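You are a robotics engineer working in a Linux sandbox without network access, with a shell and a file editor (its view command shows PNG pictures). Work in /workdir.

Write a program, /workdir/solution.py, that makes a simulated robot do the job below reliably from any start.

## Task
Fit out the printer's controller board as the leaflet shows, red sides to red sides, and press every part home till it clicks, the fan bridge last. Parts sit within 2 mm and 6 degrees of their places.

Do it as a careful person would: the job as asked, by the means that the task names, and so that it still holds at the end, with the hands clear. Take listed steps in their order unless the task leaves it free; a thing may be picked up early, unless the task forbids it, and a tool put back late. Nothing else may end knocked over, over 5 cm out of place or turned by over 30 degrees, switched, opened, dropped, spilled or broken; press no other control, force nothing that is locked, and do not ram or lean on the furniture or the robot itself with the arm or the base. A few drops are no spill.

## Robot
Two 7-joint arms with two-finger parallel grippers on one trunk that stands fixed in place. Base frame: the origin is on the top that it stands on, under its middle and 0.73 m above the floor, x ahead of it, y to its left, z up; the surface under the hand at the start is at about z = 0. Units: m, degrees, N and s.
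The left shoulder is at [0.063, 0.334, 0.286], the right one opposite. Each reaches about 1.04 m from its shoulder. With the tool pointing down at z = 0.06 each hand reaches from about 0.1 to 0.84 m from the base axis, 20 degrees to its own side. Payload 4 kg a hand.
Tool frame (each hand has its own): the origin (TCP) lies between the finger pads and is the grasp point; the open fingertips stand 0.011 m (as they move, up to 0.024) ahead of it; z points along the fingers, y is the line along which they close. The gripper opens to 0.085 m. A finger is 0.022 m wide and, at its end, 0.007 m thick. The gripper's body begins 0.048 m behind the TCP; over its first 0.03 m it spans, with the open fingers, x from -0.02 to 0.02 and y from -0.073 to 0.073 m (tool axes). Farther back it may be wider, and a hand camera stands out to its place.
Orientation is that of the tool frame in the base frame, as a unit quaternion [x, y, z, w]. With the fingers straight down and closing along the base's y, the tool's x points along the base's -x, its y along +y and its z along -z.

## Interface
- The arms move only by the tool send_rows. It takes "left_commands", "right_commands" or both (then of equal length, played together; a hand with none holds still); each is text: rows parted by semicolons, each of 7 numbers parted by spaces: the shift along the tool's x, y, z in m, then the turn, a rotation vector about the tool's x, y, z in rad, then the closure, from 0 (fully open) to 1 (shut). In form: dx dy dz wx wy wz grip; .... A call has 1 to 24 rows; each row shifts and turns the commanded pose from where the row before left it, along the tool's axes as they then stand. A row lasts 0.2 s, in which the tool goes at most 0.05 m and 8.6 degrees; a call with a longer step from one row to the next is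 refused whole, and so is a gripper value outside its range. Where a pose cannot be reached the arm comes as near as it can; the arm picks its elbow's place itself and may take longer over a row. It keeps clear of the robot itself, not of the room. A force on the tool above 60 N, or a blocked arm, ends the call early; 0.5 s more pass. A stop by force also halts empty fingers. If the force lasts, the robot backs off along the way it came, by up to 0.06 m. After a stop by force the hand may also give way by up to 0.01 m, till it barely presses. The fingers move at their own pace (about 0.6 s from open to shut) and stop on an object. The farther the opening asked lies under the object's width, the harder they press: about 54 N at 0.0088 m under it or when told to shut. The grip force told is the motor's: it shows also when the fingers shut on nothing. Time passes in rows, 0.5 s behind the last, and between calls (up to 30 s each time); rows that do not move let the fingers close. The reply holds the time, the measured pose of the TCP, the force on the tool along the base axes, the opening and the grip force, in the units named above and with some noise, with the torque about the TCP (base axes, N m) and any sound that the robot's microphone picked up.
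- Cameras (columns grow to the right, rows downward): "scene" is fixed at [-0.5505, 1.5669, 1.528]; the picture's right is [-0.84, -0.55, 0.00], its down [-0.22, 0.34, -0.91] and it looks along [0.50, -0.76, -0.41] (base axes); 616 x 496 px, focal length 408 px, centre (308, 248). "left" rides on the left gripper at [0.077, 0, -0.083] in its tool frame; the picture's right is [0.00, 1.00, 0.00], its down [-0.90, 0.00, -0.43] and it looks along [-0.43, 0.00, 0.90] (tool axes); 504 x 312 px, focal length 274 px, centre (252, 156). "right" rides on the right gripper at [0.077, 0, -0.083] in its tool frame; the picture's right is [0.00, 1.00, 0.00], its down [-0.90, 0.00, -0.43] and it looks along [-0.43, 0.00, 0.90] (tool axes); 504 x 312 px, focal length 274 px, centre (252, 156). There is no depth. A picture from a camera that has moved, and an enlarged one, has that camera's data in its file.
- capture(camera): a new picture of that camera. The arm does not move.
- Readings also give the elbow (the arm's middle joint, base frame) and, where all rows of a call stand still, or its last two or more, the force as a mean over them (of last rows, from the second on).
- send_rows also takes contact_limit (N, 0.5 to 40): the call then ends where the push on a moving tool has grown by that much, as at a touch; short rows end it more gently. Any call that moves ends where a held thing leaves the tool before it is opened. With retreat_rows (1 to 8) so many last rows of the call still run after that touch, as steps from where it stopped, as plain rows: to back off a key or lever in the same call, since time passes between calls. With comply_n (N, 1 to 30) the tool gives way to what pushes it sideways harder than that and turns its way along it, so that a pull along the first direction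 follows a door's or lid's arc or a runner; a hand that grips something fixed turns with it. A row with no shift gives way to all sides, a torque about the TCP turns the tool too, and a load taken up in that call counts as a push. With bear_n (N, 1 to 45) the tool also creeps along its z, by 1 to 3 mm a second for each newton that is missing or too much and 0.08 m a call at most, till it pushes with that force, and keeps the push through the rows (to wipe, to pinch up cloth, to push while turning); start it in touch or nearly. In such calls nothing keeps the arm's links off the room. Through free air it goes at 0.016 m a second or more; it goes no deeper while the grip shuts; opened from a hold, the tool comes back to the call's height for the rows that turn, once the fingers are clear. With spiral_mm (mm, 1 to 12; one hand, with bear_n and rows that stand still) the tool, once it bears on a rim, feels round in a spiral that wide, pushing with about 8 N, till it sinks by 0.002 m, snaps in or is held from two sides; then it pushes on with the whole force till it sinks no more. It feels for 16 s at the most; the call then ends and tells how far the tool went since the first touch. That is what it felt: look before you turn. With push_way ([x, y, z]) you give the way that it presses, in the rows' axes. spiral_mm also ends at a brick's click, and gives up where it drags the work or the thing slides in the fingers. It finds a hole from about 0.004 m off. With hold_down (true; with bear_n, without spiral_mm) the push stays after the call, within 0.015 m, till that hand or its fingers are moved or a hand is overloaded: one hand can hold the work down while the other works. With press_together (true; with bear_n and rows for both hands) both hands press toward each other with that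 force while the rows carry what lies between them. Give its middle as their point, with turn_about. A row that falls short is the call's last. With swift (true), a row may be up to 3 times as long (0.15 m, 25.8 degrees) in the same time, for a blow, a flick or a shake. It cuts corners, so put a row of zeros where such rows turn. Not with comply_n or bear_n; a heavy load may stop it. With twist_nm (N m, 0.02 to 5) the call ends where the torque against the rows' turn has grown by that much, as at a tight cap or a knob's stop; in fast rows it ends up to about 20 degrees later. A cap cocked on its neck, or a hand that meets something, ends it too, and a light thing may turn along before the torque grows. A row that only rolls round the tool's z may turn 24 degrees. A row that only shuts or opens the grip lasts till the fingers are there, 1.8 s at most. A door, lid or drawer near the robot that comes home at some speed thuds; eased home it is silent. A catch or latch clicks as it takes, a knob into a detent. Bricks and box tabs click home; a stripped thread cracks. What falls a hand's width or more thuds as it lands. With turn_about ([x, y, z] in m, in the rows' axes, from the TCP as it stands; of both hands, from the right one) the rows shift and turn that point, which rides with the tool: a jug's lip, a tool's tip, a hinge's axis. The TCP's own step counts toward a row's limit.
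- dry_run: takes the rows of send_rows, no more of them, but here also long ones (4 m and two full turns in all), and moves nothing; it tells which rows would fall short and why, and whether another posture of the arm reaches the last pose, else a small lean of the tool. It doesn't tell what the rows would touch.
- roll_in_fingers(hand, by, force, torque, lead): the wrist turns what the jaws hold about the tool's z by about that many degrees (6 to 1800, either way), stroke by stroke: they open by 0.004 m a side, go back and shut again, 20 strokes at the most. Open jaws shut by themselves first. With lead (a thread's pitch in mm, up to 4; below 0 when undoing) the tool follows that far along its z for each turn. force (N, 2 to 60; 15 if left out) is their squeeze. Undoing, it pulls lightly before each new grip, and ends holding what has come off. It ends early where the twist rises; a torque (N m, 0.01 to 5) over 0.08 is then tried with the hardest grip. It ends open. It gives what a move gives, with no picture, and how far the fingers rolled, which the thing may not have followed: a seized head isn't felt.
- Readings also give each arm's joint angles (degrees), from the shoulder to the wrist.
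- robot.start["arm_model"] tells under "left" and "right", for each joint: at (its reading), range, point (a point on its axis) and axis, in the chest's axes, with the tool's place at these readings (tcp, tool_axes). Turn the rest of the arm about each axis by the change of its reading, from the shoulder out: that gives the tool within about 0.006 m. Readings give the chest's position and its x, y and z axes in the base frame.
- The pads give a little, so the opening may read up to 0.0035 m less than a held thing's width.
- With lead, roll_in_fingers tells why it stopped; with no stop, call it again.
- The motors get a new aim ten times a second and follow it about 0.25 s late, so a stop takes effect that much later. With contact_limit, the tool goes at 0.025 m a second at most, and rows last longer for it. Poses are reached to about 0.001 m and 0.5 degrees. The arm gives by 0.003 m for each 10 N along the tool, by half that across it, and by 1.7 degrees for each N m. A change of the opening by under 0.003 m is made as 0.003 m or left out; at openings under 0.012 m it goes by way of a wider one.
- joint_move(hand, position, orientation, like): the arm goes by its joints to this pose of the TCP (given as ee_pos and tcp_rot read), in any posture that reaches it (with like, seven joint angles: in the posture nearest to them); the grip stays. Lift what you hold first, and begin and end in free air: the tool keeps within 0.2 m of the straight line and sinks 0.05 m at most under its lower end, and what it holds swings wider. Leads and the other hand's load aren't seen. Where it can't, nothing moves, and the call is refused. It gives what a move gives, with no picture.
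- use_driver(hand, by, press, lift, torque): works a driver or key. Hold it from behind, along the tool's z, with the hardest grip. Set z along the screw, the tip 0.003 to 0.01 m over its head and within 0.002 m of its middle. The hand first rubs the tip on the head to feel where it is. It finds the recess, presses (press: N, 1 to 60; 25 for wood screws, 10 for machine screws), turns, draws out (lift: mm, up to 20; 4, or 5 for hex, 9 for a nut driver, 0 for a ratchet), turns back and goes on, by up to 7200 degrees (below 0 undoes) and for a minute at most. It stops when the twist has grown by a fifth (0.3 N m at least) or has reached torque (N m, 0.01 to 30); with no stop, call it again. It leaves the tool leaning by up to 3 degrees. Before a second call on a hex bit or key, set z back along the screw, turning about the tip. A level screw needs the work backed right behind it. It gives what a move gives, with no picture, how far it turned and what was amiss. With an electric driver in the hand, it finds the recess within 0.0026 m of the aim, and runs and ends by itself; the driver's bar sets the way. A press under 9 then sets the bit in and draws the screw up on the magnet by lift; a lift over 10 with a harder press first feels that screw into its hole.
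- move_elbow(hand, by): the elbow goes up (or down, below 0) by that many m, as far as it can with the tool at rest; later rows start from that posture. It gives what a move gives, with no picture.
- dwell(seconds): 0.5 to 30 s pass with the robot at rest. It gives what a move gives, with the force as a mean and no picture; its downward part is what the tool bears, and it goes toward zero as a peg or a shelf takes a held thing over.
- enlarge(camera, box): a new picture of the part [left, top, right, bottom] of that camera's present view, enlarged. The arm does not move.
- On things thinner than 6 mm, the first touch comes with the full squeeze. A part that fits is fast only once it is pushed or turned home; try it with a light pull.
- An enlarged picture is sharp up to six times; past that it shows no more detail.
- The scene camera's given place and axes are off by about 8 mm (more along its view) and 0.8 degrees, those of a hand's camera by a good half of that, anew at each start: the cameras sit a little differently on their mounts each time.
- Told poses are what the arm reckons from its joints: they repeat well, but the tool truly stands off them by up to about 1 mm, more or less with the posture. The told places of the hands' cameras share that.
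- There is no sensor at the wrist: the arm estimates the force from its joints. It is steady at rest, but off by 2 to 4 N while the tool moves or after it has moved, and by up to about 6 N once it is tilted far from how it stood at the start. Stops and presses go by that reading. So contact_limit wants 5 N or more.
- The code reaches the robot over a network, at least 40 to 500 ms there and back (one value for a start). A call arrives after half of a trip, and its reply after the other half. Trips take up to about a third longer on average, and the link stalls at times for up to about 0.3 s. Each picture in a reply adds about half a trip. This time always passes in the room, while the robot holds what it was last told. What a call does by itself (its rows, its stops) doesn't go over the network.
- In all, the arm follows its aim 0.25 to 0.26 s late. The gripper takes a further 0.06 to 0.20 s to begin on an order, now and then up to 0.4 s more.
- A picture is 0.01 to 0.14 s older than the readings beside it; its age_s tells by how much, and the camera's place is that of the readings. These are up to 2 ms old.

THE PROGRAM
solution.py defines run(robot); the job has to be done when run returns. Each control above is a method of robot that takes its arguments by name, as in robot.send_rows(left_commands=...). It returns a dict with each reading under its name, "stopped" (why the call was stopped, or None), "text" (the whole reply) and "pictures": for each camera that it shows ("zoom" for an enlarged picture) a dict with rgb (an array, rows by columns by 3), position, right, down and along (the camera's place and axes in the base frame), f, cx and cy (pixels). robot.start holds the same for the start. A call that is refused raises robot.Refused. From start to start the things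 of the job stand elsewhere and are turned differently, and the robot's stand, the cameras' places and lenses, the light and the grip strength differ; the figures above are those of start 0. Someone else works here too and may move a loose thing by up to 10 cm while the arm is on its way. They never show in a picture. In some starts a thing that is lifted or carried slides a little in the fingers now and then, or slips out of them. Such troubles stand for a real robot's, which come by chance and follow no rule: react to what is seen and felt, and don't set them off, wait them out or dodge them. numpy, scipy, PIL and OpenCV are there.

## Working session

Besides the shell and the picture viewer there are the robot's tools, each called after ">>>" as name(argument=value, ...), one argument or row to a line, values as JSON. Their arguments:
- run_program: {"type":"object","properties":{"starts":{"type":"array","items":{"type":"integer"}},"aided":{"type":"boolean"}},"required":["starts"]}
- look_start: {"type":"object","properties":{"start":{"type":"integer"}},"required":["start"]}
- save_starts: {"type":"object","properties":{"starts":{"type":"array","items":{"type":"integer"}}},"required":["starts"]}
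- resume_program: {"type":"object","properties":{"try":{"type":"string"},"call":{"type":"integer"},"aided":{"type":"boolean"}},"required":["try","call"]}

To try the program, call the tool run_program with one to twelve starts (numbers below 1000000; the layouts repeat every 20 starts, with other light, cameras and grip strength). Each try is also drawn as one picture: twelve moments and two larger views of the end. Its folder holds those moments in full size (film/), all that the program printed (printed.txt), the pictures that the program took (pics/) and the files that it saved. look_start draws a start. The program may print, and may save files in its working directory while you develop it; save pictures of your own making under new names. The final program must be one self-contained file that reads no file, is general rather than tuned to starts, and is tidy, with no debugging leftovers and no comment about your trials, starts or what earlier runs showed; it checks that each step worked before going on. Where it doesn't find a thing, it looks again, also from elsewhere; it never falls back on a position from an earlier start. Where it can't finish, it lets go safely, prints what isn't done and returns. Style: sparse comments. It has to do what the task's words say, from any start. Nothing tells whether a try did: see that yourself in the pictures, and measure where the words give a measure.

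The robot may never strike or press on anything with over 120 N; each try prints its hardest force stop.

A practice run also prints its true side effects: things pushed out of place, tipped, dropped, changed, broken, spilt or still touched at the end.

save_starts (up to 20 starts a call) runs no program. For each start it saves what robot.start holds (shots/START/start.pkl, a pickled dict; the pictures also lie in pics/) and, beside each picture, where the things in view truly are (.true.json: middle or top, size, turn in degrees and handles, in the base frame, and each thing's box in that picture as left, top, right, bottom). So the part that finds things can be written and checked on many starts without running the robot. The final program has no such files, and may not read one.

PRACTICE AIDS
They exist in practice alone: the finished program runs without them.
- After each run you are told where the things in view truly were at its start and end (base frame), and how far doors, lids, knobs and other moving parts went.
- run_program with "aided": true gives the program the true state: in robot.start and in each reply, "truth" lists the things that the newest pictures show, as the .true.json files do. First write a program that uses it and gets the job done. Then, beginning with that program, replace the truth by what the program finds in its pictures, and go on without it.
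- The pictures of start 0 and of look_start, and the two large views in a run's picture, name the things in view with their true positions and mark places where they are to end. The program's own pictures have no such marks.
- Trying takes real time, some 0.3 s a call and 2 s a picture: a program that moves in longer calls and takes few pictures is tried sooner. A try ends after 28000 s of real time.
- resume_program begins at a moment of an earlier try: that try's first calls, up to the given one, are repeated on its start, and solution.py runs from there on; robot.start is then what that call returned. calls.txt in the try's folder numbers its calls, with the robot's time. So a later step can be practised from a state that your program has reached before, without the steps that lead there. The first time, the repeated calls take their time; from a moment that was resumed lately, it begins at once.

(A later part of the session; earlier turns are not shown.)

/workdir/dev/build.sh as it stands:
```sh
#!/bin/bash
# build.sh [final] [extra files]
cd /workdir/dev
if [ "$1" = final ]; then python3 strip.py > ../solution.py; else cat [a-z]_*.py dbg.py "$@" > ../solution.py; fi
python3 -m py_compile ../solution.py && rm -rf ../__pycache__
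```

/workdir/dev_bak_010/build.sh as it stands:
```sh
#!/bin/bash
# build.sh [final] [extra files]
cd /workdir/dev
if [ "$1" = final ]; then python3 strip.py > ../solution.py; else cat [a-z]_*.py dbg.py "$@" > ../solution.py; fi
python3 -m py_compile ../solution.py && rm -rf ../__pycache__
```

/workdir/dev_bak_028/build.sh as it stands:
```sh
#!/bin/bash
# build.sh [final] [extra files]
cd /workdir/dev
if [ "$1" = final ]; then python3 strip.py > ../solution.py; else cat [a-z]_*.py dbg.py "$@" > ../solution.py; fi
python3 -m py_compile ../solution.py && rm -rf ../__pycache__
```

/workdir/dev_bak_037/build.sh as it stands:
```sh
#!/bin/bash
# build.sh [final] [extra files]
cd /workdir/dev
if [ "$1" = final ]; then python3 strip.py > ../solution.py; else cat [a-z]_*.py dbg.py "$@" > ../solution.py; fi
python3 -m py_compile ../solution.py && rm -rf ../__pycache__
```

```bash
cd /workdir; cp -r dev dev_bak_039; dev/build.sh final; python3 /tmp/unused.py; wc solution.py; sed -n 1,480p solution.py
```

```text
def run
Counter({120: 60, 130: 52, 140: 1}) False
  1993  14055 108774 solution.py
"""Fits out the printer's controller board.

The hand cameras find the board and the loose parts by matching box models of them to colours and edges.
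Each part is picked up, handed to the other hand where it has to be set upright, brought over its socket
by sight and pressed in till it clicks. After any setback the robot looks again and plans anew.
"""
import collections
import copy
import functools
import itertools

import cv2
import numpy as np
from scipy.optimize import least_squares
from scipy.spatial import ConvexHull
from scipy.spatial.transform import Rotation

MM = 0.001
UP = np.array([0.0, 0.0, 1.0])


# ---------------------------------------------------------------- poses (4 x 4 matrices)

def pose(p=(0, 0, 0), R=np.eye(3)):
    T = np.eye(4)
    T[:3, :3], T[:3, 3] = R, p
    return T


def turn(axis, degrees):
    return Rotation.from_rotvec(np.radians(degrees) * unit(axis)).as_matrix()


def twist(v):
    return pose(v[:3], Rotation.from_rotvec(v[3:]).as_matrix())


def untwist(T):
    return np.r_[T[:3, 3], Rotation.from_matrix(T[:3, :3]).as_rotvec()]


def inv(T):
    return pose(-T[:3, :3].T @ T[:3, 3], T[:3, :3].T)


def apply(T, points):
    return np.asarray(points) @ T[:3, :3].T + T[:3, 3]


def shifted(T, d):
    return pose(T[:3, 3] + d, T[:3, :3])


def unit(v):
    v = np.asarray(v, float)
    return v / np.maximum(np.linalg.norm(v, axis=-1, keepdims=True), 1e-12)


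def angle(A, B):
    return np.degrees(np.arccos(np.clip((np.trace(A[:3, :3].T @ B[:3, :3]) - 1) / 2, -1, 1)))


def gap(A, B):
    return np.linalg.norm(A[:3, 3] - B[:3, 3])


# ---------------------------------------------------------------- shapes made of boxes

CORNERS = np.array(list(itertools.product((-1, 1), repeat=3)), float)

COLOURS = ("red", "orange", "gold", "green", "blue", "purple", "white", "grey", "black", "metal", "pin", "navy", "any")
DIRECTIONS = np.array([turn(UP, 137.508 * i) @ [np.sqrt(1 - z * z), 0, z] for i, z in enumerate(np.linspace(-0.995, 0.995, 200))])


class Shape:
    """Boxes in mm as (colour, x0, x1, y0, y1, z0, z1, chamfer); rings (x, y, z, radius, *normal) are drawn on faces."""

    def __init__(self, boxes, spacing=1.0, blank=(), rings=()):
        self.colours = [b[0] for b in boxes]
        table = np.array([b[1:] for b in boxes], float) * MM
        self.lo, self.hi, self.chamfer = table[:, 0:6:2], table[:, 1:6:2], table[:, 6]
        self.corners = ((self.lo + self.hi)[:, None] / 2 + (self.hi - self.lo)[:, None] / 2 * CORNERS).reshape(-1, 3)
        self.middle = (self.lo.min(0) + self.hi.max(0)) / 2
        self.radius = np.linalg.norm(self.corners - self.middle, axis=1).max()
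        samples = [s for i in range(len(boxes)) if self.colours[i] not in ("any", *blank) for s in self.edges(i, spacing * MM)]
        samples += [self.ring(np.array(r[:3]) * MM, r[3] * MM, np.array(r[4:]), spacing * MM) for r in rings]
        self.looks = {}
        if samples:
            self.points, self.tangents, self.first, self.second, self.owner, self.sharp = map(np.concatenate, zip(*samples))

    def edges(self, i, spacing):
        lo, hi, c, axes = self.lo[i], self.hi[i], self.chamfer[i], np.eye(3)
        for k, sa, sb in itertools.product(range(3), (-1, 1), (-1, 1)):
            a, b = (k + 1) % 3, (k + 2) % 3
            length = hi[k] - lo[k] - 2 * c
            n = int(length / spacing + 0.3)
            if n < 1:
                continue
            X = np.empty((n, 3))
            X[:, k] = lo[k] + c + (np.arange(n) + 0.5) / n * length
            X[:, a], X[:, b] = (hi if sa > 0 else lo)[a], (hi if sb > 0 else lo)[b]
            na, nb = sa * axes[a], sb * axes[b]
            lines = [(X - c * nb, na, unit(na + nb)), (X - c * na, nb, unit(na + nb))] if c else [(X, na, nb)]
            for P, n1, n2 in lines:
                yield (P, *(np.tile(v, (n, 1)) for v in (axes[k], n1, n2)), np.full(n, i), np.full(n, c == 0))

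    def ring(self, centre, radius, normal, spacing):
        a = np.arange(0, 2 * np.pi, spacing / radius)[:, None]
        out, normals = np.cos(a) * np.roll(normal, 1) + np.sin(a) * np.roll(normal, 2), np.tile(normal, (len(a), 1))
        return centre + radius * out, np.cross(normal, out), normals, normals, np.zeros(len(a), int), np.ones(len(a), bool)

    def cast(self, origin, rays):
        """Ray parameter at which each ray enters each box, inf for a miss."""
        if len(rays) > 20000:
            return np.hstack([self.cast(origin, rays[i:i + 20000]) for i in range(0, len(rays), 20000)])
        step = 1 / np.where(np.abs(rays) < 1e-9, 1e-9, rays).astype(np.float32)
        lo, hi = (self.lo - origin).astype(np.float32), (self.hi - origin).astype(np.float32)
        near, far = np.float32(0), np.float32(np.inf)
        for k in range(3):
            a, b = lo[:, k, None] * step[:, k], hi[:, k, None] * step[:, k]
            near, far = np.maximum(near, np.minimum(a, b)), np.minimum(far, np.maximum(a, b))
        return np.where(near < far, near, np.inf)

    def outline(self, eye):
        """Indices of the edge samples that can be seen from a point."""
        rays = self.points - eye
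        front1, front2 = (rays * self.first).sum(1) < 0, (rays * self.second).sum(1) < 0
        index = np.flatnonzero((front1 != front2) | (front1 & self.sharp))
        hits = self.cast(eye, rays[index])
        hits[self.owner[index], np.arange(len(index))] = np.inf
        return index[hits.min(0) > 1 - 0.15 * MM / np.linalg.norm(rays[index], axis=1)]

    def look(self, k, count):
        """Surface points seen from the k-th direction, their colours, and the area (mm2) that each stands for."""
        if (k, count) not in self.looks:
            d = DIRECTIONS[k]
            u = unit(np.cross(d, (0.3, 0.5, 0.8)))
            axes = np.array([u, np.cross(d, u)])
            flat = (self.corners - self.middle) @ axes.T
            grid = np.arange(4 * count)[:, None] * [0.754878, 0.569840] % 1 * np.ptp(flat, axis=0) + flat.min(0)
            eye, rays = self.middle + d, grid @ axes - d
            hits = self.cast(eye, rays)
            colours = np.array([COLOURS.index(c) for c in self.colours])[hits.argmin(0)]
            seen = np.flatnonzero(np.isfinite(hits.min(0)) & (colours != COLOURS.index("any")))
            some = np.resize(seen, count)
            area = np.prod(np.ptp(flat, axis=0) / MM) * len(seen) / len(grid) / count
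            self.looks[k, count] = eye + np.minimum(hits.min(0)[some, None], 2) * rays[some], colours[some], area
        return self.looks[k, count]

    def distance(self, points):
        d = np.maximum(self.lo[:, None] - points, points - self.hi[:, None])
        return (np.linalg.norm(np.maximum(d, 0), axis=2) + np.minimum(d.max(2), 0)).min(0)


# ---------------------------------------------------------------- arm and gripper geometry

HANDS = ("left", "right")
OTHER = {"left": "right", "right": "left"}
SIDE = {"left": 1.0, "right": -1.0}
JOINT_SIGN = {"left": np.array([-1.0, 1, 1, 1, 1, 1, 1]), "right": np.array([1.0, 1, -1, 1, -1, 1, -1])}
LINKS = np.array([[0, 5.4, 128.3], [0, 6.4, 210.4], [0, -6.4, 210.4], [0, -6.4, 208.4], [0, -0.2, 106], [0, 0, 167.4], [0, 0, 142.1]]) * MM
JOINT_MAX = np.radians([175, 126, 175, 145, 175, 117, 175])
JOINT_MIN = np.radians([-175, -126, -175, 2, -175, -117, -175])
JOINT_COST = np.array([1, 1, 0.8, 1, 0.4, 0.4, 0.25])
UPPER_ARM, FOREARM, HAND_LENGTH = 0.4208, 0.3144, 0.3095
FULL_OPENING = 0.0851
DOWN = np.diag([-1.0, 1.0, -1.0])
CAMERA = pose((0.077, 0, -0.083), turn((0, 1, 0), -25.55) @ turn(UP, 90))


def axis_turns(a, k):
    i, j = (k + 1) % 3, (k + 2) % 3
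    R = np.zeros(a.shape + (3, 3))
    R[..., i, i] = R[..., j, j] = np.cos(a)
    R[..., j, i], R[..., i, j], R[..., k, k] = np.sin(a), -np.sin(a), 1
    return R


def forward(hand, q):
    """Joint places (the last one is the TCP) and tool axes for rows of joint angles."""
    q = np.atleast_2d(q) * JOINT_SIGN[hand]
    places, R = [np.tile([0.06, 0.33 * SIDE[hand], 0.1575], (len(q), 1))], np.eye(3)
    for i in range(7):
        R = R @ axis_turns(q[:, i], 1 if i % 2 else 2)
        places.append(places[-1] + R @ (LINKS[i] * [1, SIDE[hand], 1]))
    return np.stack(places, 1), R * [-1, -1, 1]


def tool_pose(hand, q):
    places, R = forward(hand, q)
    return pose(places[0, -1], R[0])


def correction(hand, q, zeros):
    """What takes a told pose to the true one, for an arm whose joints have their zeros off."""
    return tool_pose(hand, q + zeros) @ inv(tool_pose(hand, q))


BRANCHES = list(itertools.product(np.radians([0, -15, 15, -30, 30, -50, 50, -70, 70]), (1, -1), (1, -1)))
SWIVEL, SHOULDER_FLIP, WRIST_FLIP = np.array(BRANCHES).T


def postures(hand, T):
    """Joint angles for a fixed set of elbow swivels and branches, with each one's room to the joint ends."""
    R, aim = T[:3, :3], np.tile(T[:3, 3], (len(SWIVEL), 1))
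    for _ in range(3):
        reach = aim - HAND_LENGTH * R[:, 2] - [0.06, 0.33 * SIDE[hand], 0.2858]
        length = np.clip(np.linalg.norm(reach, axis=1), 0.15, 0.733)[:, None]
        u = unit(reach)
        v = unit(UP - u[:, 2:] * u)
        ahead = (length ** 2 + UPPER_ARM ** 2 - FOREARM ** 2) / (2 * length)
        elbow = ahead * u + np.sqrt(UPPER_ARM ** 2 - ahead ** 2) * (np.cos(SWIVEL)[:, None] * v + np.sin(SWIVEL)[:, None] * np.cross(u, v))
        q1, q2 = np.arctan2(SHOULDER_FLIP * elbow[:, 1], SHOULDER_FLIP * elbow[:, 0]), SHOULDER_FLIP * np.arccos(elbow[:, 2] / UPPER_ARM)
        M = axis_turns(q1, 2) @ axis_turns(q2, 1)
        fore = unit(np.einsum("nji,nj->ni", M, length * u - elbow))
        q3, q4 = np.arctan2(fore[:, 1], fore[:, 0]), np.arccos(fore[:, 2])
        W = (M @ axis_turns(q3, 2) @ axis_turns(q4, 1)).transpose(0, 2, 1) @ (R * [-1, -1, 1])
        s = WRIST_FLIP
        q = np.stack([q1, q2, q3, q4, np.arctan2(s * W[:, 1, 2], s * W[:, 0, 2]), s * np.arccos(np.clip(W[:, 2, 2], -1, 1)),
                      np.arctan2(s * W[:, 2, 1], -s * W[:, 2, 0])], 1) * JOINT_SIGN[hand]
        miss = T[:3, 3] - forward(hand, q)[0][:, -1]
        aim = aim + miss
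    room = np.minimum(q - JOINT_MIN, JOINT_MAX - q)
    room[:, 3] = np.minimum(2 * (JOINT_MAX[3] - q[:, 3]), q[:, 3] - np.radians(12))
    room[:, 5] = np.minimum(room[:, 5], np.abs(q[:, 5]))
    return q, np.where(np.linalg.norm(miss, axis=1) < 0.003, np.degrees(room.min(1)), -1)


def pinned(hand, q, points):
    """Joint angles near the given rows that have the TCP at the given points."""
    for _ in range(6):
        tcp = forward(hand, q)[0][:, -1]
        slopes = np.stack([forward(hand, q + MM * axis)[0][:, -1] - tcp for axis in np.eye(7)], 2) / MM
        step = (np.linalg.pinv(slopes) @ (points - tcp)[..., None])[..., 0]
        q = np.clip(q + step.clip(-0.3, 0.3), JOINT_MIN + 0.15, JOINT_MAX - 0.1)
    return q


def tip_reach(opening):
    """How far the fingertips stand ahead of the TCP."""
    return np.sqrt(0.0571 ** 2 - (opening / 2 - 0.0049) ** 2) - 0.0325


def hand_balls(opening):
    """Balls (x, y, z, radius) that cover the gripper behind its pads, its camera and the wrist."""
    w, tip = opening / 2, tip_reach(opening)
    knuckle = 0.052 + 0.2 * w
    half = [(0, w + 0.014, tip - 0.036, 0.014), (0, (w + 0.016 + knuckle) / 2, tip / 2 - 0.055, 0.016), (0, knuckle, -0.066, 0.015),
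            (0, 0.025, -0.07, 0.028), (0.055, 0.025, -0.165, 0.024)]
    middle = [(0, 0, -0.105, 0.04), (0, 0, -0.14, 0.044), (0.08, 0, -0.098, 0.025), (0.05, 0, -0.11, 0.02)]
    return np.array(half + [(x, -y, z, r) for x, y, z, r in half] + middle)


def finger_shape(opening):
    w, tip = opening / 2 / MM, tip_reach(opening) / MM
    half = [(-11, 11, w, w + 7, tip - 37.5, tip), (-7, 7, w + 7, w + 14, tip - 50, tip - 7), (-19, 19, w + 2, w + 30, -55, tip - 38)]
    boxes = [("any", *b, 0) for b in half] + [("any", x0, x1, -y1, -y0, z0, z1, 0) for x0, x1, y0, y1, z0, z1 in half]
    return Shape(boxes + [("any", -22, 22, -70, 70, -140, -48, 0)])


def chain(a, b, count, radius):
    t = np.linspace(0, 1, count)[:, None]
    P = np.asarray(a, float)[..., None, :] * (1 - t) + np.asarray(b, float)[..., None, :] * t
    return np.concatenate([P, np.full(P.shape[:-1] + (1,), radius)], -1)


def arm_balls(hand, q, extra):
    """Balls of upper arm (first 7), forearm (next 6), wrist (next 3) and of what rides on the tool, for rows of joint angles."""
    P, R = forward(hand, q)
    held = np.concatenate([P[:, -1:] + extra[:, :3] @ R.transpose(0, 2, 1), np.broadcast_to(extra[:, 3:], (len(P), len(extra), 1))], 2)
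    links = chain(P[:, 1], P[:, 3], 7, 0.052), chain(P[:, 3], P[:, 5], 6, 0.048), chain(P[:, 5], P[:, 6], 4, 0.044)[:, 1:]
    return np.concatenate([*links, held], 1)


TRUNK = np.r_[chain((0, 0, 0.01), (0, 0, 0.06), 3, 0.046), chain((0.06, 0, 0.105), (-0.07, 0, 0.105), 7, 0.029),
              chain((0, 0, 0.14), (-0.15, 0, 0.77), 24, 0.03), [(-0.11, 0, 0.83, 0.08)]]
COLUMNS = np.concatenate([chain((0.06, y, 0.01), (0.06, y, 0.29), 9, 0.051) for y in (0.33, -0.33)])
SELF_GAP = 0.009
PARKED = np.radians([-50, 12, 0, 92, 0, 76, 0])
PARKED_BALLS = {hand: arm_balls(hand, PARKED, hand_balls(FULL_OPENING))[0] for hand in HANDS}


def ball_gap(a, b):
    return (np.linalg.norm(a[..., :, None, :3] - b[..., None, :, :3], axis=-1) - a[..., :, None, 3] - b[..., None, :, 3]).min((-1, -2))


def view_pose(target, distance, azimuth=0.0, lean=0.0, roll=0.0):
    """Tool pose whose camera looks at a point from above, leaning toward an azimuth."""
    tilt = turn(turn(UP, azimuth) @ [0, 1, 0], lean)
    axes = tilt @ turn(UP, roll) @ np.array([[0.0, 1, 0], [1, 0, 0], [0, 0, -1]])
    return pose(np.asarray(target) + distance * tilt[:, 2], axes) @ inv(CAMERA)


# ---------------------------------------------------------------- the things of the job (mm; red sides at -x, feet at z = 0)

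def block(colour, x, y, half_x, half_y, z0, z1, chamfer=0.0):
    return colour, x - half_x, x + half_x, y - half_y, y + half_y, z0, z1, chamfer


def driver_shape(sink, card):
    boxes = [block(card, 0, 0, 7.55, 10.15, 8.5, 10.15), block(sink, 0, 1, 4.75, 6.95, 10.15, 12.1),
             block("grey", 0, -8.2, 1.2, 1.2, 10.15, 11)]
    boxes += [block(sink, x, 1, 0.5, 6.95, 12.1, 22) for x in (-4.25, -1.42, 1.42, 4.25)]
    for x, colour in ((-6.35, "red"), (6.35, "black")):
        boxes += [block(colour, x, 0, 1.2, 10.15, *z) for z in ((6, 8.5), (10.15, 10.2))]
        boxes += [block("pin", x, (k - 3.5) * 2.54, 0.32, 0.32, 0, 6) for k in range(8)]
    return Shape(boxes, 0.9, blank=("grey",))


def fuse_shape(colour):
    blades = [block("metal", x, 0, 2.62, 0.4, 0, 6.55) for x in (-4.6, 4.6)]
    return Shape([block(colour, 0, 0, 9.1, 2.1, 6.55, 16.6, 0.26), block(colour, 0, 0, 9.45, 2.55, 16.6, 19, 0.4)] + blades, 0.7)


def board_shape():
    top = 11.6
    boxes = [block("navy", 0, 0, 79, 52, 0, top), block("black", 14, -8, 6.9, 6.9, top, 12.85),
             block("black", -20, -28, 12.5, 9.5, top, 21.95, 0.35), block("red", -34.5, -28, 2, 9.5, top, 21.95, 0.35),
             block("green", 18, -34, 12.4, 6, top, 23.3, 0.35), block("white", 56, -28, 6.4, 3.5, top, 21.5, 0.35)]
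    boxes += [block("black", -58, y, 11.4, 4.45, top, 21.25, 0.35) for y in (-14, -36)]
    for s in (-1, 1):
        boxes += [block("orange", 81.5 * s, 0, 1.5, 56, 0, 14.6, 0.9), block("orange", 0, 54.5 * s, 83, 1.5, 0, 14.6, 0.9),
                  block("orange", 91 * s, 0, 8, 9, 0, 4, 0.6), block("any", 92 * s, 0, 3.5, 3.5, 4, 6.5),
                  block("any", 68 * s, 26, 3, 3, top, 23.6)]
    for x in (-42, -14, 14, 42):
        boxes += [block(colour, x + dx, 26, 2.2, 11.4, top, 20.7, 0.2) for dx, colour in ((-6.35, "red"), (6.35, "black"))]
        boxes += [block("white", x, 46, 6.6, 3.1, top, 17.6)]
    return Shape(boxes, 1.8)


TERMINALS = (-7.5, -2.5, 2.5, 7.5)
SHAPES = {
    "blue driver": driver_shape("blue", "purple"),
    "gold driver": driver_shape("gold", "green"),
    "red fuse": fuse_shape("red"),
    "blue fuse": fuse_shape("blue"),
    "relay": Shape([block("grey", 1.5, 0, 9.5, 7.95, 8, 30, 0.75), block("red", -9.5, 0, 1.5, 7.95, 8, 30, 0.75)]
                   + [block("gold", -6.5, 0, 0.4, 3.15, 0, 8)] + [block("gold", 5, y, 2.45, 0.4, 0, 8) for y in (-4.25, 4.25)], 0.9),
    "plug": Shape([block("green", 0, 0, 10.5, 7.05, 8.4, 21.4, 0.65), block("green", 0, 0, 10.05, 3.48, 0, 8.4)]
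                  + [block("grey", x, 0, 1.5, 7.1, 13.9, 16.9) for x in TERMINALS]
                  + [block("black", x, 0, 1.6, 1.6, 21.35, 21.45) for x in TERMINALS],
                  0.8, blank=("grey",), rings=[(x, 7.2 * s, 15.4, 1.72, 0, s, 0) for x in TERMINALS for s in (-1, 1)]),
    "stick": Shape([block("gold", 0, 0, 7.95, 3.72, 6.7, 36.9, 1.6), block("metal", 0, 0, 4.2, 1.3, 0, 6.7)], 0.9),
    "bridge": Shape([block("grey", 0, 0, 20, 20, 33, 43), block("grey", 0, 0, 74.5, 21, 30, 33)]
                    + [block("black", x, 0, 6.4, 16.6, 0, 30) for x in (-68, 68)], 1.5, rings=[(0, 0, 43.05, 18.3, 0, 0, 1)]),
}
BOARD = board_shape()
HOLDERS = [
    Shape([block("white", 0, 0, 46, 75, 0, 5), block("white", 0, 55, 6.8, 3.8, 5, 16)]
          + [block("white", x, y, 9.3, 12, 5, 16) for x in (-24, 24) for y in (-48, 4)], 2.5),
    Shape([block("white", 0, 0, 46, 75, 0, 5), block("white", 0, 51, 12.9, 6.4, 5, 16), block("white", 0, -4, 12.4, 9.4, 5, 16)]
          + [block("white", x, -51, 10.8, 4.2, 5, 16) for x in (-26, 26)], 2.5),
]
LEAFLET = Shape([("any", 0, 150, -210, 210, 0, 282, 0)])
NEXT_LEAFLET = pose((0.422, -0.573, 0), turn((0, 1, 0), 20))
WALL = Shape([("any", 0, 150, -2400, 0, 0, 282, 0)])
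NEIGHBOURS = Shape([block("any", 250, -430, 13, 13, 0, 25), block("any", 277, -595, 48, 78, 0, 105),
                    block("any", 300, -770, 52, 55, 0, 35)])
FEET = Shape([block("any", x, y, r * np.cos(a), r * np.sin(a), 0, top) for a in np.radians([20, 37, 53, 70])
              for x, y, r, top in ((60, -330, 48, 290), (60, 330, 48, 290), (0, 0, 47, 80))])
MAST = Shape([block("any", -5, 0, 90, 28, 80, 135)])

# What goes where on the board, in the leaflet's order: name, place of the part's foot, height of the socket's rim.
Task = collections.namedtuple("Task", "name place rim")
SEATS = [*(Task("blue driver", (x, 26, 13.9), 20.7) for x in (-42, -14, 14)), Task("gold driver", (42, 26, 13.9), 20.7),
         Task("red fuse", (-58, -14, 14.6), 21.25), Task("blue fuse", (-58, -36, 14.6), 21.25), Task("relay", (-20, -28, 14), 21.95),
         Task("plug", (18, -34, 14.7), 23.3), Task("stick", (56, -28, 14), 21.5), Task("bridge", (0, 26, 11.6), 23.6)]
KEYED = ("blue driver", "gold driver", "relay")
# The fingers that put a part in keep above this level of it, those that hand it over keep below.
WAIST = {"blue driver": 12, "gold driver": 12, "red fuse": 13.7, "blue fuse": 13.7, "relay": 18, "plug": 13, "stick": 21, "bridge": 33.5}
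HALF_TURN = pose(R=turn(UP, 180))


class Thing:
    def __init__(self, name, shape, T):
        self.name, self.shape, self.pose = name, shape, T
        self.loose = name in SHAPES
        self.views = []

    @property
    def middle(self):
        return apply(self.pose, self.shape.middle)


# ---------------------------------------------------------------- pictures and edge fitting

PICTURE, FOCAL = np.array([504.0, 312.0]), 273.9


class View:
    """One picture of a hand's camera, with the fingers that may hide things in it."""

    def __init__(self, arms, hand, picture):
        self.hand, self.joints, self.gain, self.rgb, self.f = hand, arms.joints(hand), arms.gain[hand], picture["rgb"], picture["f"]
        self.centre = np.array([picture["cx"], picture["cy"]]) - 0.5
        self.size = np.array(self.rgb.shape[1::-1])
        axes = np.array([picture[k] for k in ("right", "down", "along")]).T
        self.told = pose(picture["position"], Rotation.from_matrix(axes).as_matrix())
        self.pose = self.corrected(arms.mount[hand], arms.zeros[hand])
        self.fingers = [(finger_shape(arms.opening(h)), arms.tool(h)) for h in HANDS]
        self.smooth = cv2.GaussianBlur(np.sqrt(self.rgb.astype(np.float32) / 255), (0, 0), 0.9)

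    def corrected(self, mount, zeros):
        return correction(self.hand, self.joints, zeros) @ self.told @ mount

    def project(self, points, camera=None):
        Q = apply(inv(self.pose if camera is None else camera), points)
        return self.f * Q[..., :2] / np.maximum(Q[..., 2:], 0.01) + self.centre

    def rays(self, pixels):
        xy = (np.asarray(pixels) - self.centre) / self.f
        return np.concatenate([xy, np.ones(xy.shape[:-1] + (1,))], -1) @ self.pose[:3, :3].T

    def inside(self, pixels, border):
        return ((pixels >= border) & (pixels <= self.size - 1 - border)).all(-1)

    def hidden(self, points, others=()):
        eye, covered = self.pose[:3, 3], np.zeros(len(points), bool)
        for shape, T in [*self.fingers, *others]:
            covered |= shape.cast(apply(inv(T), eye), (points - eye) @ T[:3, :3]).min(0) < 0.997
        return covered


def find_edges(view, camera, shape, T, reach, others):
    """Model edge samples, the planes through the camera in which they show, their weights, a pixel's size, and how many are due."""
    index = shape.outline(apply(inv(T), camera[:3, 3]))
    points = apply(T, shape.points[index])
    pixels, scale = view.project(points, camera), view.f / np.maximum(apply(inv(camera), points)[:, 2], 0.01)
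    along = view.project(points + 1e-4 * shape.tangents[index] @ T[:3, :3].T, camera) - pixels
    framed = view.inside(pixels, 3) & (np.linalg.norm(along, axis=1) > 0.3e-4 * scale)
    keep = framed & ~view.hidden(points, others)
    due = max(keep.sum(), 0.2 * framed.sum())
    if not keep.any():
        return index[:0], np.zeros((0, 3)), np.zeros(0), 1.0, due
    index, pixels, along, scale = index[keep], pixels[keep], unit(along[keep]), np.median(scale[keep])
    across, span = along[:, ::-1] * [1, -1], int(max(3, np.ceil(2 * reach * scale)))
    steps = np.arange(-span - 1, span + 2)
    grids = [(pixels[:, None] + steps[:, None] * across[:, None] + t * along[:, None]).astype(np.float32) for t in (-1.5, 0, 1.5)]
    profile = sum(cv2.remap(view.smooth, g[..., 0], g[..., 1], cv2.INTER_LINEAR, borderMode=cv2.BORDER_REPLICATE) for g in grids) / 3
    slope, steps = np.linalg.norm(profile[:, 2:] - profile[:, :-2], axis=2), steps[2:-2]
    peaks = slope[:, 1:-1] * ((slope[:, 1:-1] >= slope[:, :-2]) & (slope[:, 1:-1] >= slope[:, 2:]))
    rows, k = np.arange(len(index)), (np.sqrt(peaks) * np.exp(-0.5 * (steps / (reach * scale + 1)) ** 2)).argmax(1)
    a, b, c = slope[rows, k], slope[rows, k + 1], slope[rows, k + 2]
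    offset = steps[k] + np.clip(0.5 * (a - c) / np.minimum(a - 2 * b + c, -1e-6), -0.5, 0.5)
    found = (pixels + offset[:, None] * across - view.centre) / view.f
    planes = unit(np.c_[across, -(across * found).sum(1)])
    return index, planes, np.clip((peaks[rows, k] - 0.015) / 0.07, 0, 1), 1 / scale, due


def fit_edges(shape, T, views, reaches, slack=(3, 3, 3, 15, 15, 15), others=(), wander=0.4):
    """Refine a pose (slack in mm and degrees); gives it, as the first view has it, and the share of edges borne out."""
    stances = []
    for view in views:
        view.stance = next((i for i, S in enumerate(stances) if np.abs(S - view.told).max() < 0.001), len(stances))
        stances += [view.told] * (view.stance == len(stances))
    # The unknowns, six each: the shape's pose and the error of every stance.
    spread = np.array([slack] + [wander * np.repeat([1, 0.2], 3)] * len(stances)) * np.repeat([MM, np.pi / 180], 3)
    spread[1:2] *= 1e-3
    state, support = np.zeros_like(spread), 0.0
    for reach in np.array(reaches) * MM:
        H, g, good, seen = np.diag(spread.ravel() ** -2), (state / spread ** 2).ravel(), 0.0, 1e-9
        S = T @ twist(state[0])
        for view in views:
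            camera = view.pose @ twist(state[1 + view.stance])
            index, planes, weight, pixel, due = find_edges(view, camera, shape, S, reach, others)
            relative, local = inv(camera) @ S, shape.points[index]
            points, normals = apply(relative, local), planes @ relative[:3, :3]
            miss = (points * planes).sum(1)
            J = np.c_[normals @ twist(state[0])[:3, :3].T, np.cross(local, normals), -planes, -np.cross(points, planes)]
            good, seen = good + weight @ np.exp(-0.5 * (miss / (0.15 * MM + 0.5 * pixel)) ** 2), seen + due
            weight = weight / (1 + (miss / (0.4 * reach + 0.4 * pixel)) ** 2) / (0.3 * MM + 1.5 * pixel + 0.5 * reach) ** 2
            columns = np.r_[:6, 6 * view.stance + 6:6 * view.stance + 12]
            H[np.ix_(columns, columns)] += J.T @ (J * weight[:, None])
            g[columns] += J.T @ (weight * miss)
        state, support = state - np.linalg.solve(H, g).reshape(-1, 6), good / seen
    return T @ twist(state[0]), support


# ---------------------------------------------------------------- finding things by their colours
```

```bash
cd /workdir; sed -n 481,900p solution.py
```

```text
HUES = {"red": (1, 11), "orange": (26, 8), "gold": (46, 13), "green": (128, 26), "blue": (223, 16), "purple": (277, 22)}
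LEVEL = np.array([1, 1, 0, 0, 0, 1])


def ramp(x, zero, one):
    return np.clip((x - zero) / (one - zero), 0, 1)


def table_pixels(rgb):
    pixels = rgb[::2, ::2].reshape(-1, 3) + 1.0
    plain = pixels[(np.ptp(pixels, axis=1) < 0.25 * pixels.max(1)) & (pixels.min(1) > 50) & (pixels.max(1) < 200)]
    return plain if len(plain) > 100 else np.full((1, 3), 150.0)


def white_balance(rgb):
    plain = table_pixels(rgb)
    return 1 / np.median(plain / plain.mean(1)[:, None], axis=0)


def memberships(rgb):
    """How well each pixel passes for each colour, allowing for glare and shade, and for the bare table."""
    top, low = rgb.max(2), rgb.min(2)
    hue = cv2.cvtColor(rgb, cv2.COLOR_RGB2HSV)[..., 0]
    tint = (top - low) / (top + 25)
    vivid = ramp(tint, 0.09, 0.24)
    plain, dark, bright = 1 - vivid, ramp(top, 60, 25), ramp(low, 185, 220)
    m = {name: vivid * np.exp(-0.5 * (((hue - mean + 180) % 360 - 180) / width) ** 2) for name, (mean, width) in HUES.items()}
    m["navy"] = np.maximum(plain, np.minimum(2 * m["blue"], 1) * ramp(top - low, 135, 95))
    for name in HUES:
        m[name] = np.maximum(np.minimum(1.3 * m[name], 1), plain * np.maximum(0.65 * bright, 0.5 * dark))
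    m["white"] = np.maximum(plain * (0.5 * ramp(top, 50, 100) + 0.5 * ramp(top, 150, 200)), ramp(tint, 0.3, 0.2) * ramp(low, 150, 190))
    m["grey"] = plain * (0.5 + 0.5 * ramp(top, 50, 90))
    m["black"] = np.maximum(dark, plain * (0.5 * ramp(top, 230, 170) + 0.5 * ramp(top, 110, 60)))
    m["metal"] = np.maximum(plain, 0.7)
    m["pin"] = np.maximum(m["gold"], 0.9 * plain)
    m["any"] = np.ones_like(top)
    return np.array([m[name] for name in COLOURS]), plain * (1 - bright) * (1 - 0.5 * dark)


class Scan:
    """What a view, or a window of it round a point, shows beyond the table and the things already known."""

    def __init__(self, view, things=(), point=None, half=0.03):
        self.view, self.eye, self.trust = view, view.pose[:3, 3], 1.0
        low, high, self.cell = np.zeros(2, int), view.size, 0.0016
        scale = view.f / np.linalg.norm(self.eye - (self.eye * [1, 1, 0] if point is None else point))
        if point is not None:
            low, high = (np.clip(view.project(point) + s * half * scale, 0, view.size).astype(int) for s in (-1, 1))
            self.cell = half / 70
        self.step = max(1, int(self.cell * scale + 0.5))
        self.corner, self.size, self.cell = low, (high - low) // self.step, self.step / scale
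        high = low + self.size * self.step
        small = cv2.resize(view.rgb[low[1]:high[1], low[0]:high[0]], tuple(self.size), interpolation=cv2.INTER_AREA)
        exposure = 150 / np.median(table_pixels(small)) if point is None else 1
        unclipped = ramp(np.float32(small.min(2, keepdims=True)), 250, 200)
        self.rgb = np.float32(exposure * small * (1 + (view.gain - 1) * unclipped))
        self.member, self.known = memberships(self.rgb)
        self.rays = np.float32(view.rays((np.indices(self.size).T + 0.5) * self.step + low - 0.5))
        self.depth, self.maps = np.full(small.shape[:2], 9, np.float32), {}
        for shape, T in view.fingers + [(t.shape, t.pose) for t in things]:
            self.add(shape, T)

    def cells(self, pixels):
        return (pixels + 0.5 - self.corner) / self.step

    def add(self, shape, T):
        margin = int(np.ceil(1.1 * MM / self.cell))
        cells = self.cells(self.view.project(apply(T, shape.corners)))
        x0, y0, x1, y1 = np.clip(np.r_[cells.min(0) - margin, cells.max(0) + margin + 1], 0, np.tile(self.size, 2)).astype(int)
        if x0 == x1 or y0 == y1:
            return
        box = np.s_[y0:y1, x0:x1]
        hits = shape.cast(apply(inv(T), self.eye), self.rays[box].reshape(-1, 3) @ T[:3, :3]).reshape(-1, y1 - y0, x1 - x0)
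        colours = np.where(np.isfinite(hits.min(0)), np.array([COLOURS.index(c) for c in shape.colours])[hits.argmin(0)], -1)
        for c in np.unique(colours[colours >= 0]):
            near = cv2.dilate(np.uint8(colours == c), np.ones((2 * margin + 1,) * 2))
            self.known[box] = np.maximum(self.known[box], near * self.member[c][box])
        self.depth[box], self.maps = np.minimum(self.depth[box], hits.min(0)), {}

    def darkness(self):
        """A copy in which what is plain and darker than the table round it passes for every colour."""
        twin, top = copy.copy(self), self.rgb.max(2)
        table = self.member[COLOURS.index("grey")] * ramp(top, 90, 120) * (self.depth == 9)
        shade = top * (cv2.GaussianBlur(table, (0, 0), 25) + 0.01) / (cv2.GaussianBlur(top * table, (0, 0), 25) + 1.5)
        dark = ramp(np.ptp(self.rgb, axis=2) / (top + 25), 0.24, 0.12) * (0.45 + 0.55 * ramp(shade, 0.95, 0.65))
        twin.member, twin.known, twin.depth, twin.maps = np.array([dark] * len(COLOURS)), 0 * top, self.depth.copy(), {}
        return twin

    def surplus(self, hue):
        return np.maximum(self.member[COLOURS.index(hue)] - np.maximum(self.known, self.member[COLOURS.index("orange")]), 0)

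    def unexplained(self, point, hue):
        u, v = np.clip(self.cells(self.view.project(point)), 0, self.size - 1).astype(int)
        return cv2.GaussianBlur(self.surplus(hue), (0, 0), 3 * MM / self.cell)[v, u]

    def evidence(self, shape, blur):
        maps, done = self.maps.setdefault(blur, (np.zeros(self.member.shape, np.float32), set()))
        for c in {COLOURS.index(name) for name in shape.colours} - done:
            maps[c] = cv2.GaussianBlur(self.member[c] - np.maximum(self.known, 0.5), (0, 0), max(0.3, blur * MM / self.cell))
            done.add(c)
        return maps

    def score(self, shape, poses, blur, count):
        """Area (mm2) in which a shape at each pose would explain the picture, less that in which it would not."""
        if len(poses) > 500:
            return np.concatenate([self.score(shape, poses[i:i + 500], blur, count) for i in range(0, len(poses), 500)])
        toward = np.einsum("nji,nj->ni", poses[:, :3, :3], self.eye - poses[:, :3, 3]) - shape.middle
        keys, which = np.unique((toward @ DIRECTIONS.T).argmax(1), return_inverse=True)
        points, colours, area = (np.array(a)[which] for a in zip(*(shape.look(k, count) for k in keys)))
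        relative = inv(self.view.pose) @ poses
        Q = points @ relative[:, :3, :3].transpose(0, 2, 1) + relative[:, None, :3, 3]
        cells = self.cells(self.view.f * Q[..., :2] / np.maximum(Q[..., 2:], 0.01) + self.view.centre)
        u, v = (np.clip(cells[..., k], 0, self.size[k] - 1).astype(int) for k in (0, 1))
        seen = (np.abs(cells[..., 0] - u) < 1.5) & (np.abs(cells[..., 1] - v) < 1.5) & (Q[..., 2] < self.depth[v, u] + 0.004)
        return (self.evidence(shape, blur)[colours, v, u] * seen).sum(1) * area * self.trust


def search(shape, poses, scans, stages, random, free=1, count=100, settle=None):
    """Hill climbing from many poses; stages are (kept, tries, mm, degrees). Gives poses and scores, the best first."""
    def rate(candidates, blur):
        return sum(scan.score(shape, candidates, blur, count) for scan in scans)

    for kept, tries, mm, degrees in stages:
        blur = 1.0 if mm > 1.5 else 0.3
        scores = rate(poses, blur)
        poses = poses[np.argsort(-scores)[:kept]]
        steps = random.normal(size=(len(poses), tries, 6)) * np.repeat([mm * MM, np.radians(degrees)], 3) * free
        steps *= np.linspace(0, 1.3, tries)[:, None] ** 0.5
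        moved = np.repeat(poses[:, None], tries, 1)
        middle = moved[..., :3, :3] @ shape.middle + moved[..., :3, 3] + steps[..., :3]
        spins = Rotation.from_rotvec(steps[..., 3:].reshape(-1, 3)).as_matrix().reshape(len(poses), tries, 3, 3)
        moved[..., :3, :3] = spins @ moved[..., :3, :3]
        moved[..., :3, 3] = middle - moved[..., :3, :3] @ shape.middle
        moved = settle(moved.reshape(-1, 4, 4)) if settle else moved.reshape(-1, 4, 4)
        scores = rate(moved, blur).reshape(len(poses), tries)
        poses, scores = moved[np.arange(len(poses)) * tries + scores.argmax(1)], scores.max(1)
    order = np.argsort(-scores)
    return poses[order], scores[order]


# ---------------------------------------------------------------- finding the things of the job

REACHES = (2, 1.6, 1.2, 1, 0.8, 0.6, 0.45, 0.3)
ANY_TURN = Rotation.random(1500, random_state=1).as_matrix()
SPOT_HUES = {"red": ("blue driver", "gold driver", "red fuse", "relay"), "gold": ("blue driver", "gold driver", "relay", "stick"),
             "green": ("gold driver", "plug"), "blue": ("blue driver", "blue fuse"), "purple": ("blue driver",)}


@functools.cache
def resting_turns(shape):
    """For each broad face of a shape's hull, the turns in which the shape lies on it."""
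    hull = ConvexHull(shape.corners)
    corners, normals = shape.corners[hull.simplices], hull.equations[:, :3]
    areas = np.linalg.norm(np.cross(corners[:, 1] - corners[:, 0], corners[:, 2] - corners[:, 0]), axis=1) / 2
    areas, faces = (normals @ normals.T > 0.999) @ areas, []
    for i in np.argsort(-areas):
        if areas[i] > 10 * MM ** 2 and all(normals[i] @ n < 0.985 for n in faces):
            faces.append(normals[i])
    faces = [n for n in faces if np.abs(n).max() > 0.95]
    return [np.array([turn(UP, yaw) @ Rotation.align_vectors(-UP, n)[0].as_matrix() for yaw in range(0, 360, 12)]) for n in faces]


def placed(turns, local, points):
    """Poses with the given turns that put a point of the shape at the given points."""
    poses = np.tile(np.eye(4), (len(turns), 1, 1))
    poses[:, :3, :3], poses[:, :3, 3] = turns, points - turns @ local
    return poses


def resting(shape, low, high, things=()):
    """A function that brings poses to between two heights over the table or, among the things, the board's or a holder's plate."""
    corners = shape.corners[ConvexHull(shape.corners).vertices]

    def settle(poses):
        points, floor = corners @ poses[:, :3, :3].transpose(0, 2, 1) + poses[:, None, :3, 3], 0
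        for top, T in [(t.shape.hi[0], t.pose) for t in things if t.name in ("board", "holder")]:
            floor = floor + top[2] * (np.abs(apply(inv(T), points)) < top - 2 * MM)[..., :2].all(2)
        lowest = (points[..., 2] - floor).min(1)
        poses[:, 2, 3] += np.clip(lowest, low, high) - lowest
        return poses
    return settle


def showing(views, point, radius):
    """The views in which a point is well inside and not behind a finger."""
    inside = [v for v in views if v.inside(v.project(point), radius * v.f / np.linalg.norm(point - v.pose[:3, 3]))]
    return [v for v in inside if not v.hidden(point[None])[0]]


def guesses(shape, point, hue, scans, things, random):
    """Poses, lying on a face or at any slant, in which a shape would explain a coloured spot and what is round it."""
    tinted = np.array([c == hue or (c, hue) == ("pin", "gold") for c in shape.colours])
    local = np.average((shape.lo + shape.hi)[tinted] / 2, 0, np.prod(shape.hi - shape.lo, 1)[tinted]) if tinted.any() else shape.middle
    settle, found = resting(shape, -0.0005, 0.025, things), []
    for turns in resting_turns(shape):
        seeds = placed(np.tile(turns, (12, 1, 1)), local, point + random.normal(0, 0.003, (12 * len(turns), 3)))
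        seeds[::2] = resting(shape, 0, 0, things)(seeds[::2])
        stages = [(12, 12, 2.5, 7), (5, 20, 1.6, 4), (3, 24, 0.7, 3)]
        poses, scores = search(shape, settle(seeds), scans, stages, random, LEVEL + [0, 0, 1, 0, 0, 0], settle=settle)
        found += zip(scores[:2], poses)
    seeds = placed(ANY_TURN, local, point + random.normal(0, 0.002, (len(ANY_TURN), 3)))
    stages = [(50, 12, 3, 14), (24, 20, 2, 9), (12, 24, 1.2, 5), (8, 24, 0.6, 3)]
    poses, scores = search(shape, settle(seeds), scans, stages, random, settle=settle)
    return sorted(found + list(zip(scores[:4], poses)), key=lambda f: -f[0])


def refine(shape, poses, scans, others):
    """Edge fit from several poses; gives the best pose, its edge support and its colour score for each view."""
    results = []
    for T in poses:
        T, support = fit_edges(shape, T, [s.view for s in scans], REACHES, others=others)
        results.append((T, support, sum(s.score(shape, T[None], 0.3, 400)[0] for s in scans) / sum(s.trust for s in scans)))
    return max(results, key=lambda r: merit(*r[1:]))


def merit(support, score):
    return 300 * support + score


def nearby(things, point, reach=0.03):
    return [(t.shape, t.pose) for t in things if t.shape.distance(apply(inv(t.pose), point[None]))[0] < reach]


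def identify(names, point, hue, scans, things, random):
    """The part, of those named, that is best seen at a spot: name, pose, edge support, colour score."""
    tries = {name: guesses(SHAPES[name], point, hue, scans, things, random) for name in names}
    best, results = max(found[0][0] for found in tries.values()), []
    for name, found in tries.items():
        poses = [T for score, T in found[:8] if score > best - 0.25 * abs(best) - 30 * len(scans)]
        if poses:
            results.append((name, *refine(SHAPES[name], poses, scans, nearby(things, point))))
    return max(results, key=lambda r: merit(*r[2:]))


def bench_grid(board, z):
    x, y = np.meshgrid(np.arange(-0.085, 0.58, 0.002), board.pose[1, 3] + np.arange(-0.66, 0.415, 0.002), indexing="ij")
    return np.dstack([x, y, np.full_like(x, z)])


def from_above(scan, image, grid):
    pixels = (scan.cells(scan.view.project(grid)) - 0.5).astype(np.float32)
    return cv2.remap(image.astype(np.float32), pixels[..., 0], pixels[..., 1], cv2.INTER_LINEAR)


def find_spots(scans, board):
    """Coloured spots that the known things do not explain, as (point, hue); the strongest first."""
    grids, heat = np.array([bench_grid(board, z) for z in (0.005, 0.013, 0.021, 0.032)]), 0
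    for scan in scans:
        extra = [scan.surplus(hue) for hue in SPOT_HUES]
        heat = heat + np.array([[cv2.GaussianBlur(from_above(scan, image, grid), (0, 0), 1.5) for grid in grids] for image in extra]) ** 2
    spots = []
    while len(spots) < 40 and heat.max() > 0.12:
        k, *cell = np.unravel_index(heat.argmax(), heat.shape)
        spots.append((grids[tuple(cell)], list(SPOT_HUES)[k]))
        heat[k] *= np.linalg.norm(grids[0, ..., :2] - spots[-1][0][:2], axis=2) > 0.014
    return spots


def find_parts(spots, zooms, things, random, lenient):
    """The parts that explain the spots, given the enlargements taken at each stance; the surest first."""
    found = []
    for point, hue in spots:
        known = things + [t for _, t in found]
        groups = [showing(z, point, 0.012) for z in zooms]
        views = [min(some, key=lambda v: np.abs(v.project(point) / v.size - 0.5).max()) for some in groups if some]
        scans = [Scan(view, known, point) for view in views]
        left = [scan.unexplained(point, hue) for scan in scans]
        if sum(left) < 0.25:
            continue
        for scan, share in zip(scans, left):
            scan.trust = np.clip(1.5 * share / max(left), 0.1, 1)
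        name, T, support, score = identify(SPOT_HUES[hue], point, hue, scans, known, random)
        part = Thing(name, SHAPES[name], T)
        sure = support > (0.5 if score > 12 else 0.7) and merit(support, score) > 190
        if (sure or lenient and support > 0.55 and merit(support, score) > 165) and not nearby(things, part.middle, 0):
            found.append((merit(support, score), part))
    return [thing for _, thing in sorted(found, key=lambda f: -f[0])]


def level_poses(xs, ys, yaws):
    return np.array([pose((x, y, 0), R) for R in [turn(UP, yaw) for yaw in yaws] for x in xs for y in ys])


def find_board(view, random):
    seeds = level_poses(np.arange(0.14, 0.42, 0.008), np.arange(-0.3, 0.5, 0.008), (-100, -90, -80))
    poses, scores = search(BOARD, seeds, [Scan(view)], [(40, 20, 4, 4), (10, 30, 2, 2), (4, 30, 1, 1)], random, LEVEL, 300)
    return Thing("board", BOARD, poses[0]) if scores[0] > 500 else None


def board_marks(view, board, random):
    """Some points of the board and the pixels at which a view shows them; None where it does not show the board well."""
    seeds = np.array([shifted(board.pose, (x * MM, y * MM, 0)) for x in range(-22, 23, 2) for y in range(-22, 23, 2)])
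    T = search(BOARD, seeds, [Scan(view)], [(6, 20, 2, 1), (3, 24, 1, 0.5), (2, 24, 0.5, 0.2)], random, LEVEL, 1200)[0][0]
    starts = [shifted(T, view.pose[:3, :2] @ by * MM) for by in ((0, 0), (1.5, 0), (-1.5, 0), (0, 1.5), (0, -1.5))]
    T, support = max((fit_edges(BOARD, S, [view], (2,) + REACHES, (5, 5, 5, 1, 1, 1)) for S in starts), key=lambda f: f[1])
    points = BOARD.points[view.inside(view.project(apply(T, BOARD.points)), 3)]
    if support < 0.4 or len(points) < len(BOARD.points) / 4:
        return None
    points = points[np.linspace(0, len(points) - 1, 50).astype(int)]
    return view, points, view.project(apply(T, points))


def calibrate(board, marks):
    """The board's pose, and for each hand the way its camera sits on it and the zeros of its joints."""
    spread = np.r_[0.02, 0.02, 0.5 * MM, np.radians([0.1, 0.1, 5]), np.tile(np.r_[[4 * MM] * 3, np.radians([0.6] * 3 + [0.15] * 6)], 2)]

    def unpack(x):
        place, *hands = np.split(x * spread, [6, 18])
        return board.pose @ twist(place), {h: (twist(v[:6]), np.r_[v[6:], 0]) for h, v in zip(HANDS, hands)}

    def misses(x):
        T, hands = unpack(x)
        return np.array([(view.project(apply(T, points), view.corrected(*hands[view.hand])) - pixels).ravel() / (0.004 * view.f)
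                         for view, points, pixels in marks])

    state, trust = np.zeros(len(spread)), 1
    for _ in range(4):
        state = least_squares(lambda x: np.r_[x, (trust * misses(x)).ravel()], state).x
        trust = (1 + (misses(state) ** 2).sum(1, keepdims=True) / 9) ** -0.5
    return unpack(state)


def find_leaflet(views, board):
    """Its foot is a long step from table to paper behind the board; its ends are steps along its leaning face."""
    def steps(T, along, across, axis):
        grid, total = apply(T, along[:, None] + across), 0
        for view, level in zip(views, levels):
            image = cv2.remap(level, np.float32(view.project(grid)), None, cv2.INTER_LINEAR)
            image[(image == 0) | view.hidden(grid.reshape(-1, 3)).reshape(image.shape)] = np.nan
            rise = np.nan_to_num(image[4:] - image[:-4])
            total = total + np.clip(rise, -0.3, 0.3).mean(1)
        return along[2:-2, axis], cv2.blur(total, (1, 3)).ravel()

    tries, levels = [], [np.log(view.rgb.max(2) + np.float32(20)) for view in views]
    for yaw in range(-8, 9, 2):
        T = pose(board.pose[:3, 3], turn(UP, yaw))
        x, rise = steps(T, np.arange(0.09, 0.28, 0.002)[:, None] * [1, 0, 0], np.arange(-0.17, 0.17, 0.005)[:, None] * [0, 1, 0], 0)
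        tries.append((rise.max(), T @ pose((x[rise.argmax()], 0, 0), turn((0, 1, 0), 20))))
    T = max(tries, key=lambda t: t[0])[1]
    y, rise = steps(T, np.arange(-0.31, 0.31, 0.002)[:, None] * [0, 1, 0], np.arange(0.005, 0.08, 0.004)[:, None] * UP, 1)
    return Thing("leaflet", LEAFLET, shifted(T @ pose((0, y[(rise[:-210] - rise[210:]).argmax()] + 0.21, 0)), (-0.003, 0, 0)))


def find_holders(scans, board, random):
    holders = []
    seeds = level_poses(np.arange(0.05, 0.42, 0.025), board.pose[1, 3] + np.arange(-0.4, 0.401, 0.025), range(0, 180, 20))
    for _ in HOLDERS:
        poses, scores = search(HOLDERS[0], seeds, scans, [(20, 20, 10, 8), (6, 30, 4, 4), (3, 30, 1.5, 1.5)], random, LEVEL, 200)
        if scores[0] < 2000:
            break
        near = [s.view for s in scans]
        fits = [(*fit_edges(shape, poses[0] @ pose(R=turn(UP, yaw)), near, (4, 3, 2, 1.5, 1, 0.7), (5, 5, 0.1, 0.1, 0.1, 5)), shape)
                for shape in HOLDERS for yaw in (0, 180)]
        T, _, shape = max(fits, key=lambda f: f[1])
        holders.append(Thing("holder", shape, T))
        for scan in scans:
            scan.add(shape, T)
    return holders


def fan_guesses(scans, board):
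    """Groups of poses for an upright bridge, whose fan is a dark ring between a lighter hub and a lighter frame."""
    grid, r = bench_grid(board, 0.043), np.hypot(*np.indices((25, 25)) - 12) * 2
    zones = [np.float32(zone / zone.sum()) for zone in ((r > 10) & (r < 17), r < 6.5, (r > 19.5) & (r < 24))]
    heat = 0
    for scan in scans:
        level = np.log(scan.rgb.max(2) + 20)
        unhidden = scan.depth > (0.045 - scan.eye[2]) / np.minimum(scan.rays[..., 2], -0.01)
        valid = cv2.erode(from_above(scan, unhidden, grid), np.uint8(r < 20)) > 0.9
        image = from_above(scan, level, grid)
        ring, hub, rim = (cv2.filter2D(image, -1, zone) for zone in zones)
        spread = np.sqrt(np.maximum(cv2.filter2D(image ** 2, -1, zones[0]) - ring ** 2, 0))
        heat = heat + valid * np.maximum(np.minimum(hub, rim) - ring - 0.4 * spread, 0)
    heat = cv2.GaussianBlur(heat, (0, 0), 0.8)
    for _ in range(3):
        point = grid[np.unravel_index(heat.argmax(), heat.shape)]
        yield level_poses(point[:1], point[1:2], range(0, 180, 8))
        heat = heat * (np.linalg.norm(grid - point, axis=2) > 0.02)


def dark_guesses(scans, board, random):
    """Groups of poses, any way up, in which the bridge would explain what is darker than the table round it."""
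    shape, scans = SHAPES["bridge"], [scan.darkness() for scan in scans]
    settle = resting(shape, 0, 0.04)
    for _ in range(3):
        angles = np.c_[90 * random.integers(4, size=20000) + random.normal(0, 10, 20000), random.uniform(0, 180, 20000)]
        points = random.uniform((0.05, -0.3, 0.02), (0.45, 0.3, 0.05), (len(angles), 3)) + [0, board.pose[1, 3], 0]
        seeds = placed(Rotation.from_euler("xz", angles, degrees=True).as_matrix(), shape.middle, points)
        T = search(shape, seeds, scans, [(80, 20, 8, 10), (30, 30, 5, 8), (10, 40, 3, 4)], random, settle=settle)[0][0]
        rolled = placed(np.array([T[:3, :3] @ turn((1, 0, 0), a) for a in range(0, 360, 12)]), shape.middle, apply(T, shape.middle))
        yield [search(shape, S[None], scans, [(1, 60, 5, 2), (1, 60, 3, 2), (1, 60, 1.5, 1)], random, settle=settle)[0][0] for S in rolled]
        for scan in scans:
            scan.add(shape, T)


def find_bridge(scans, things, board, random):
    shape, best = SHAPES["bridge"], (None, 0.0)
    for seeds in itertools.chain(fan_guesses(scans, board), dark_guesses(scans, board, random)):
        point = apply(seeds[0], shape.middle)
        views, others = showing([s.view for s in scans], point, 0.015), nearby(things, point, 0.1)
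        tries = [fit_edges(shape, T, views, (5, 4, 3, 2, 1.5, 1), (5, 5, 5, 8, 4, 8)) for T in seeds]
        for T, _ in sorted(tries, key=lambda t: -t[1])[:2]:
            best = max(best, fit_edges(shape, T, views, (3,) + REACHES, (3, 3, 3, 5, 5, 5), others), key=lambda b: b[1])
        if best[1] > 0.6:
            break
    if best[1] < 0.45:
        return []
    for scan in scans:
        scan.add(shape, best[0])
    return [Thing("bridge", shape, best[0])]


# ---------------------------------------------------------------- moving the arms

class Trouble(Exception):
    """A step did not work out; the caller looks again and retries."""


class Declined(Trouble):
    """The robot refused a call."""
```

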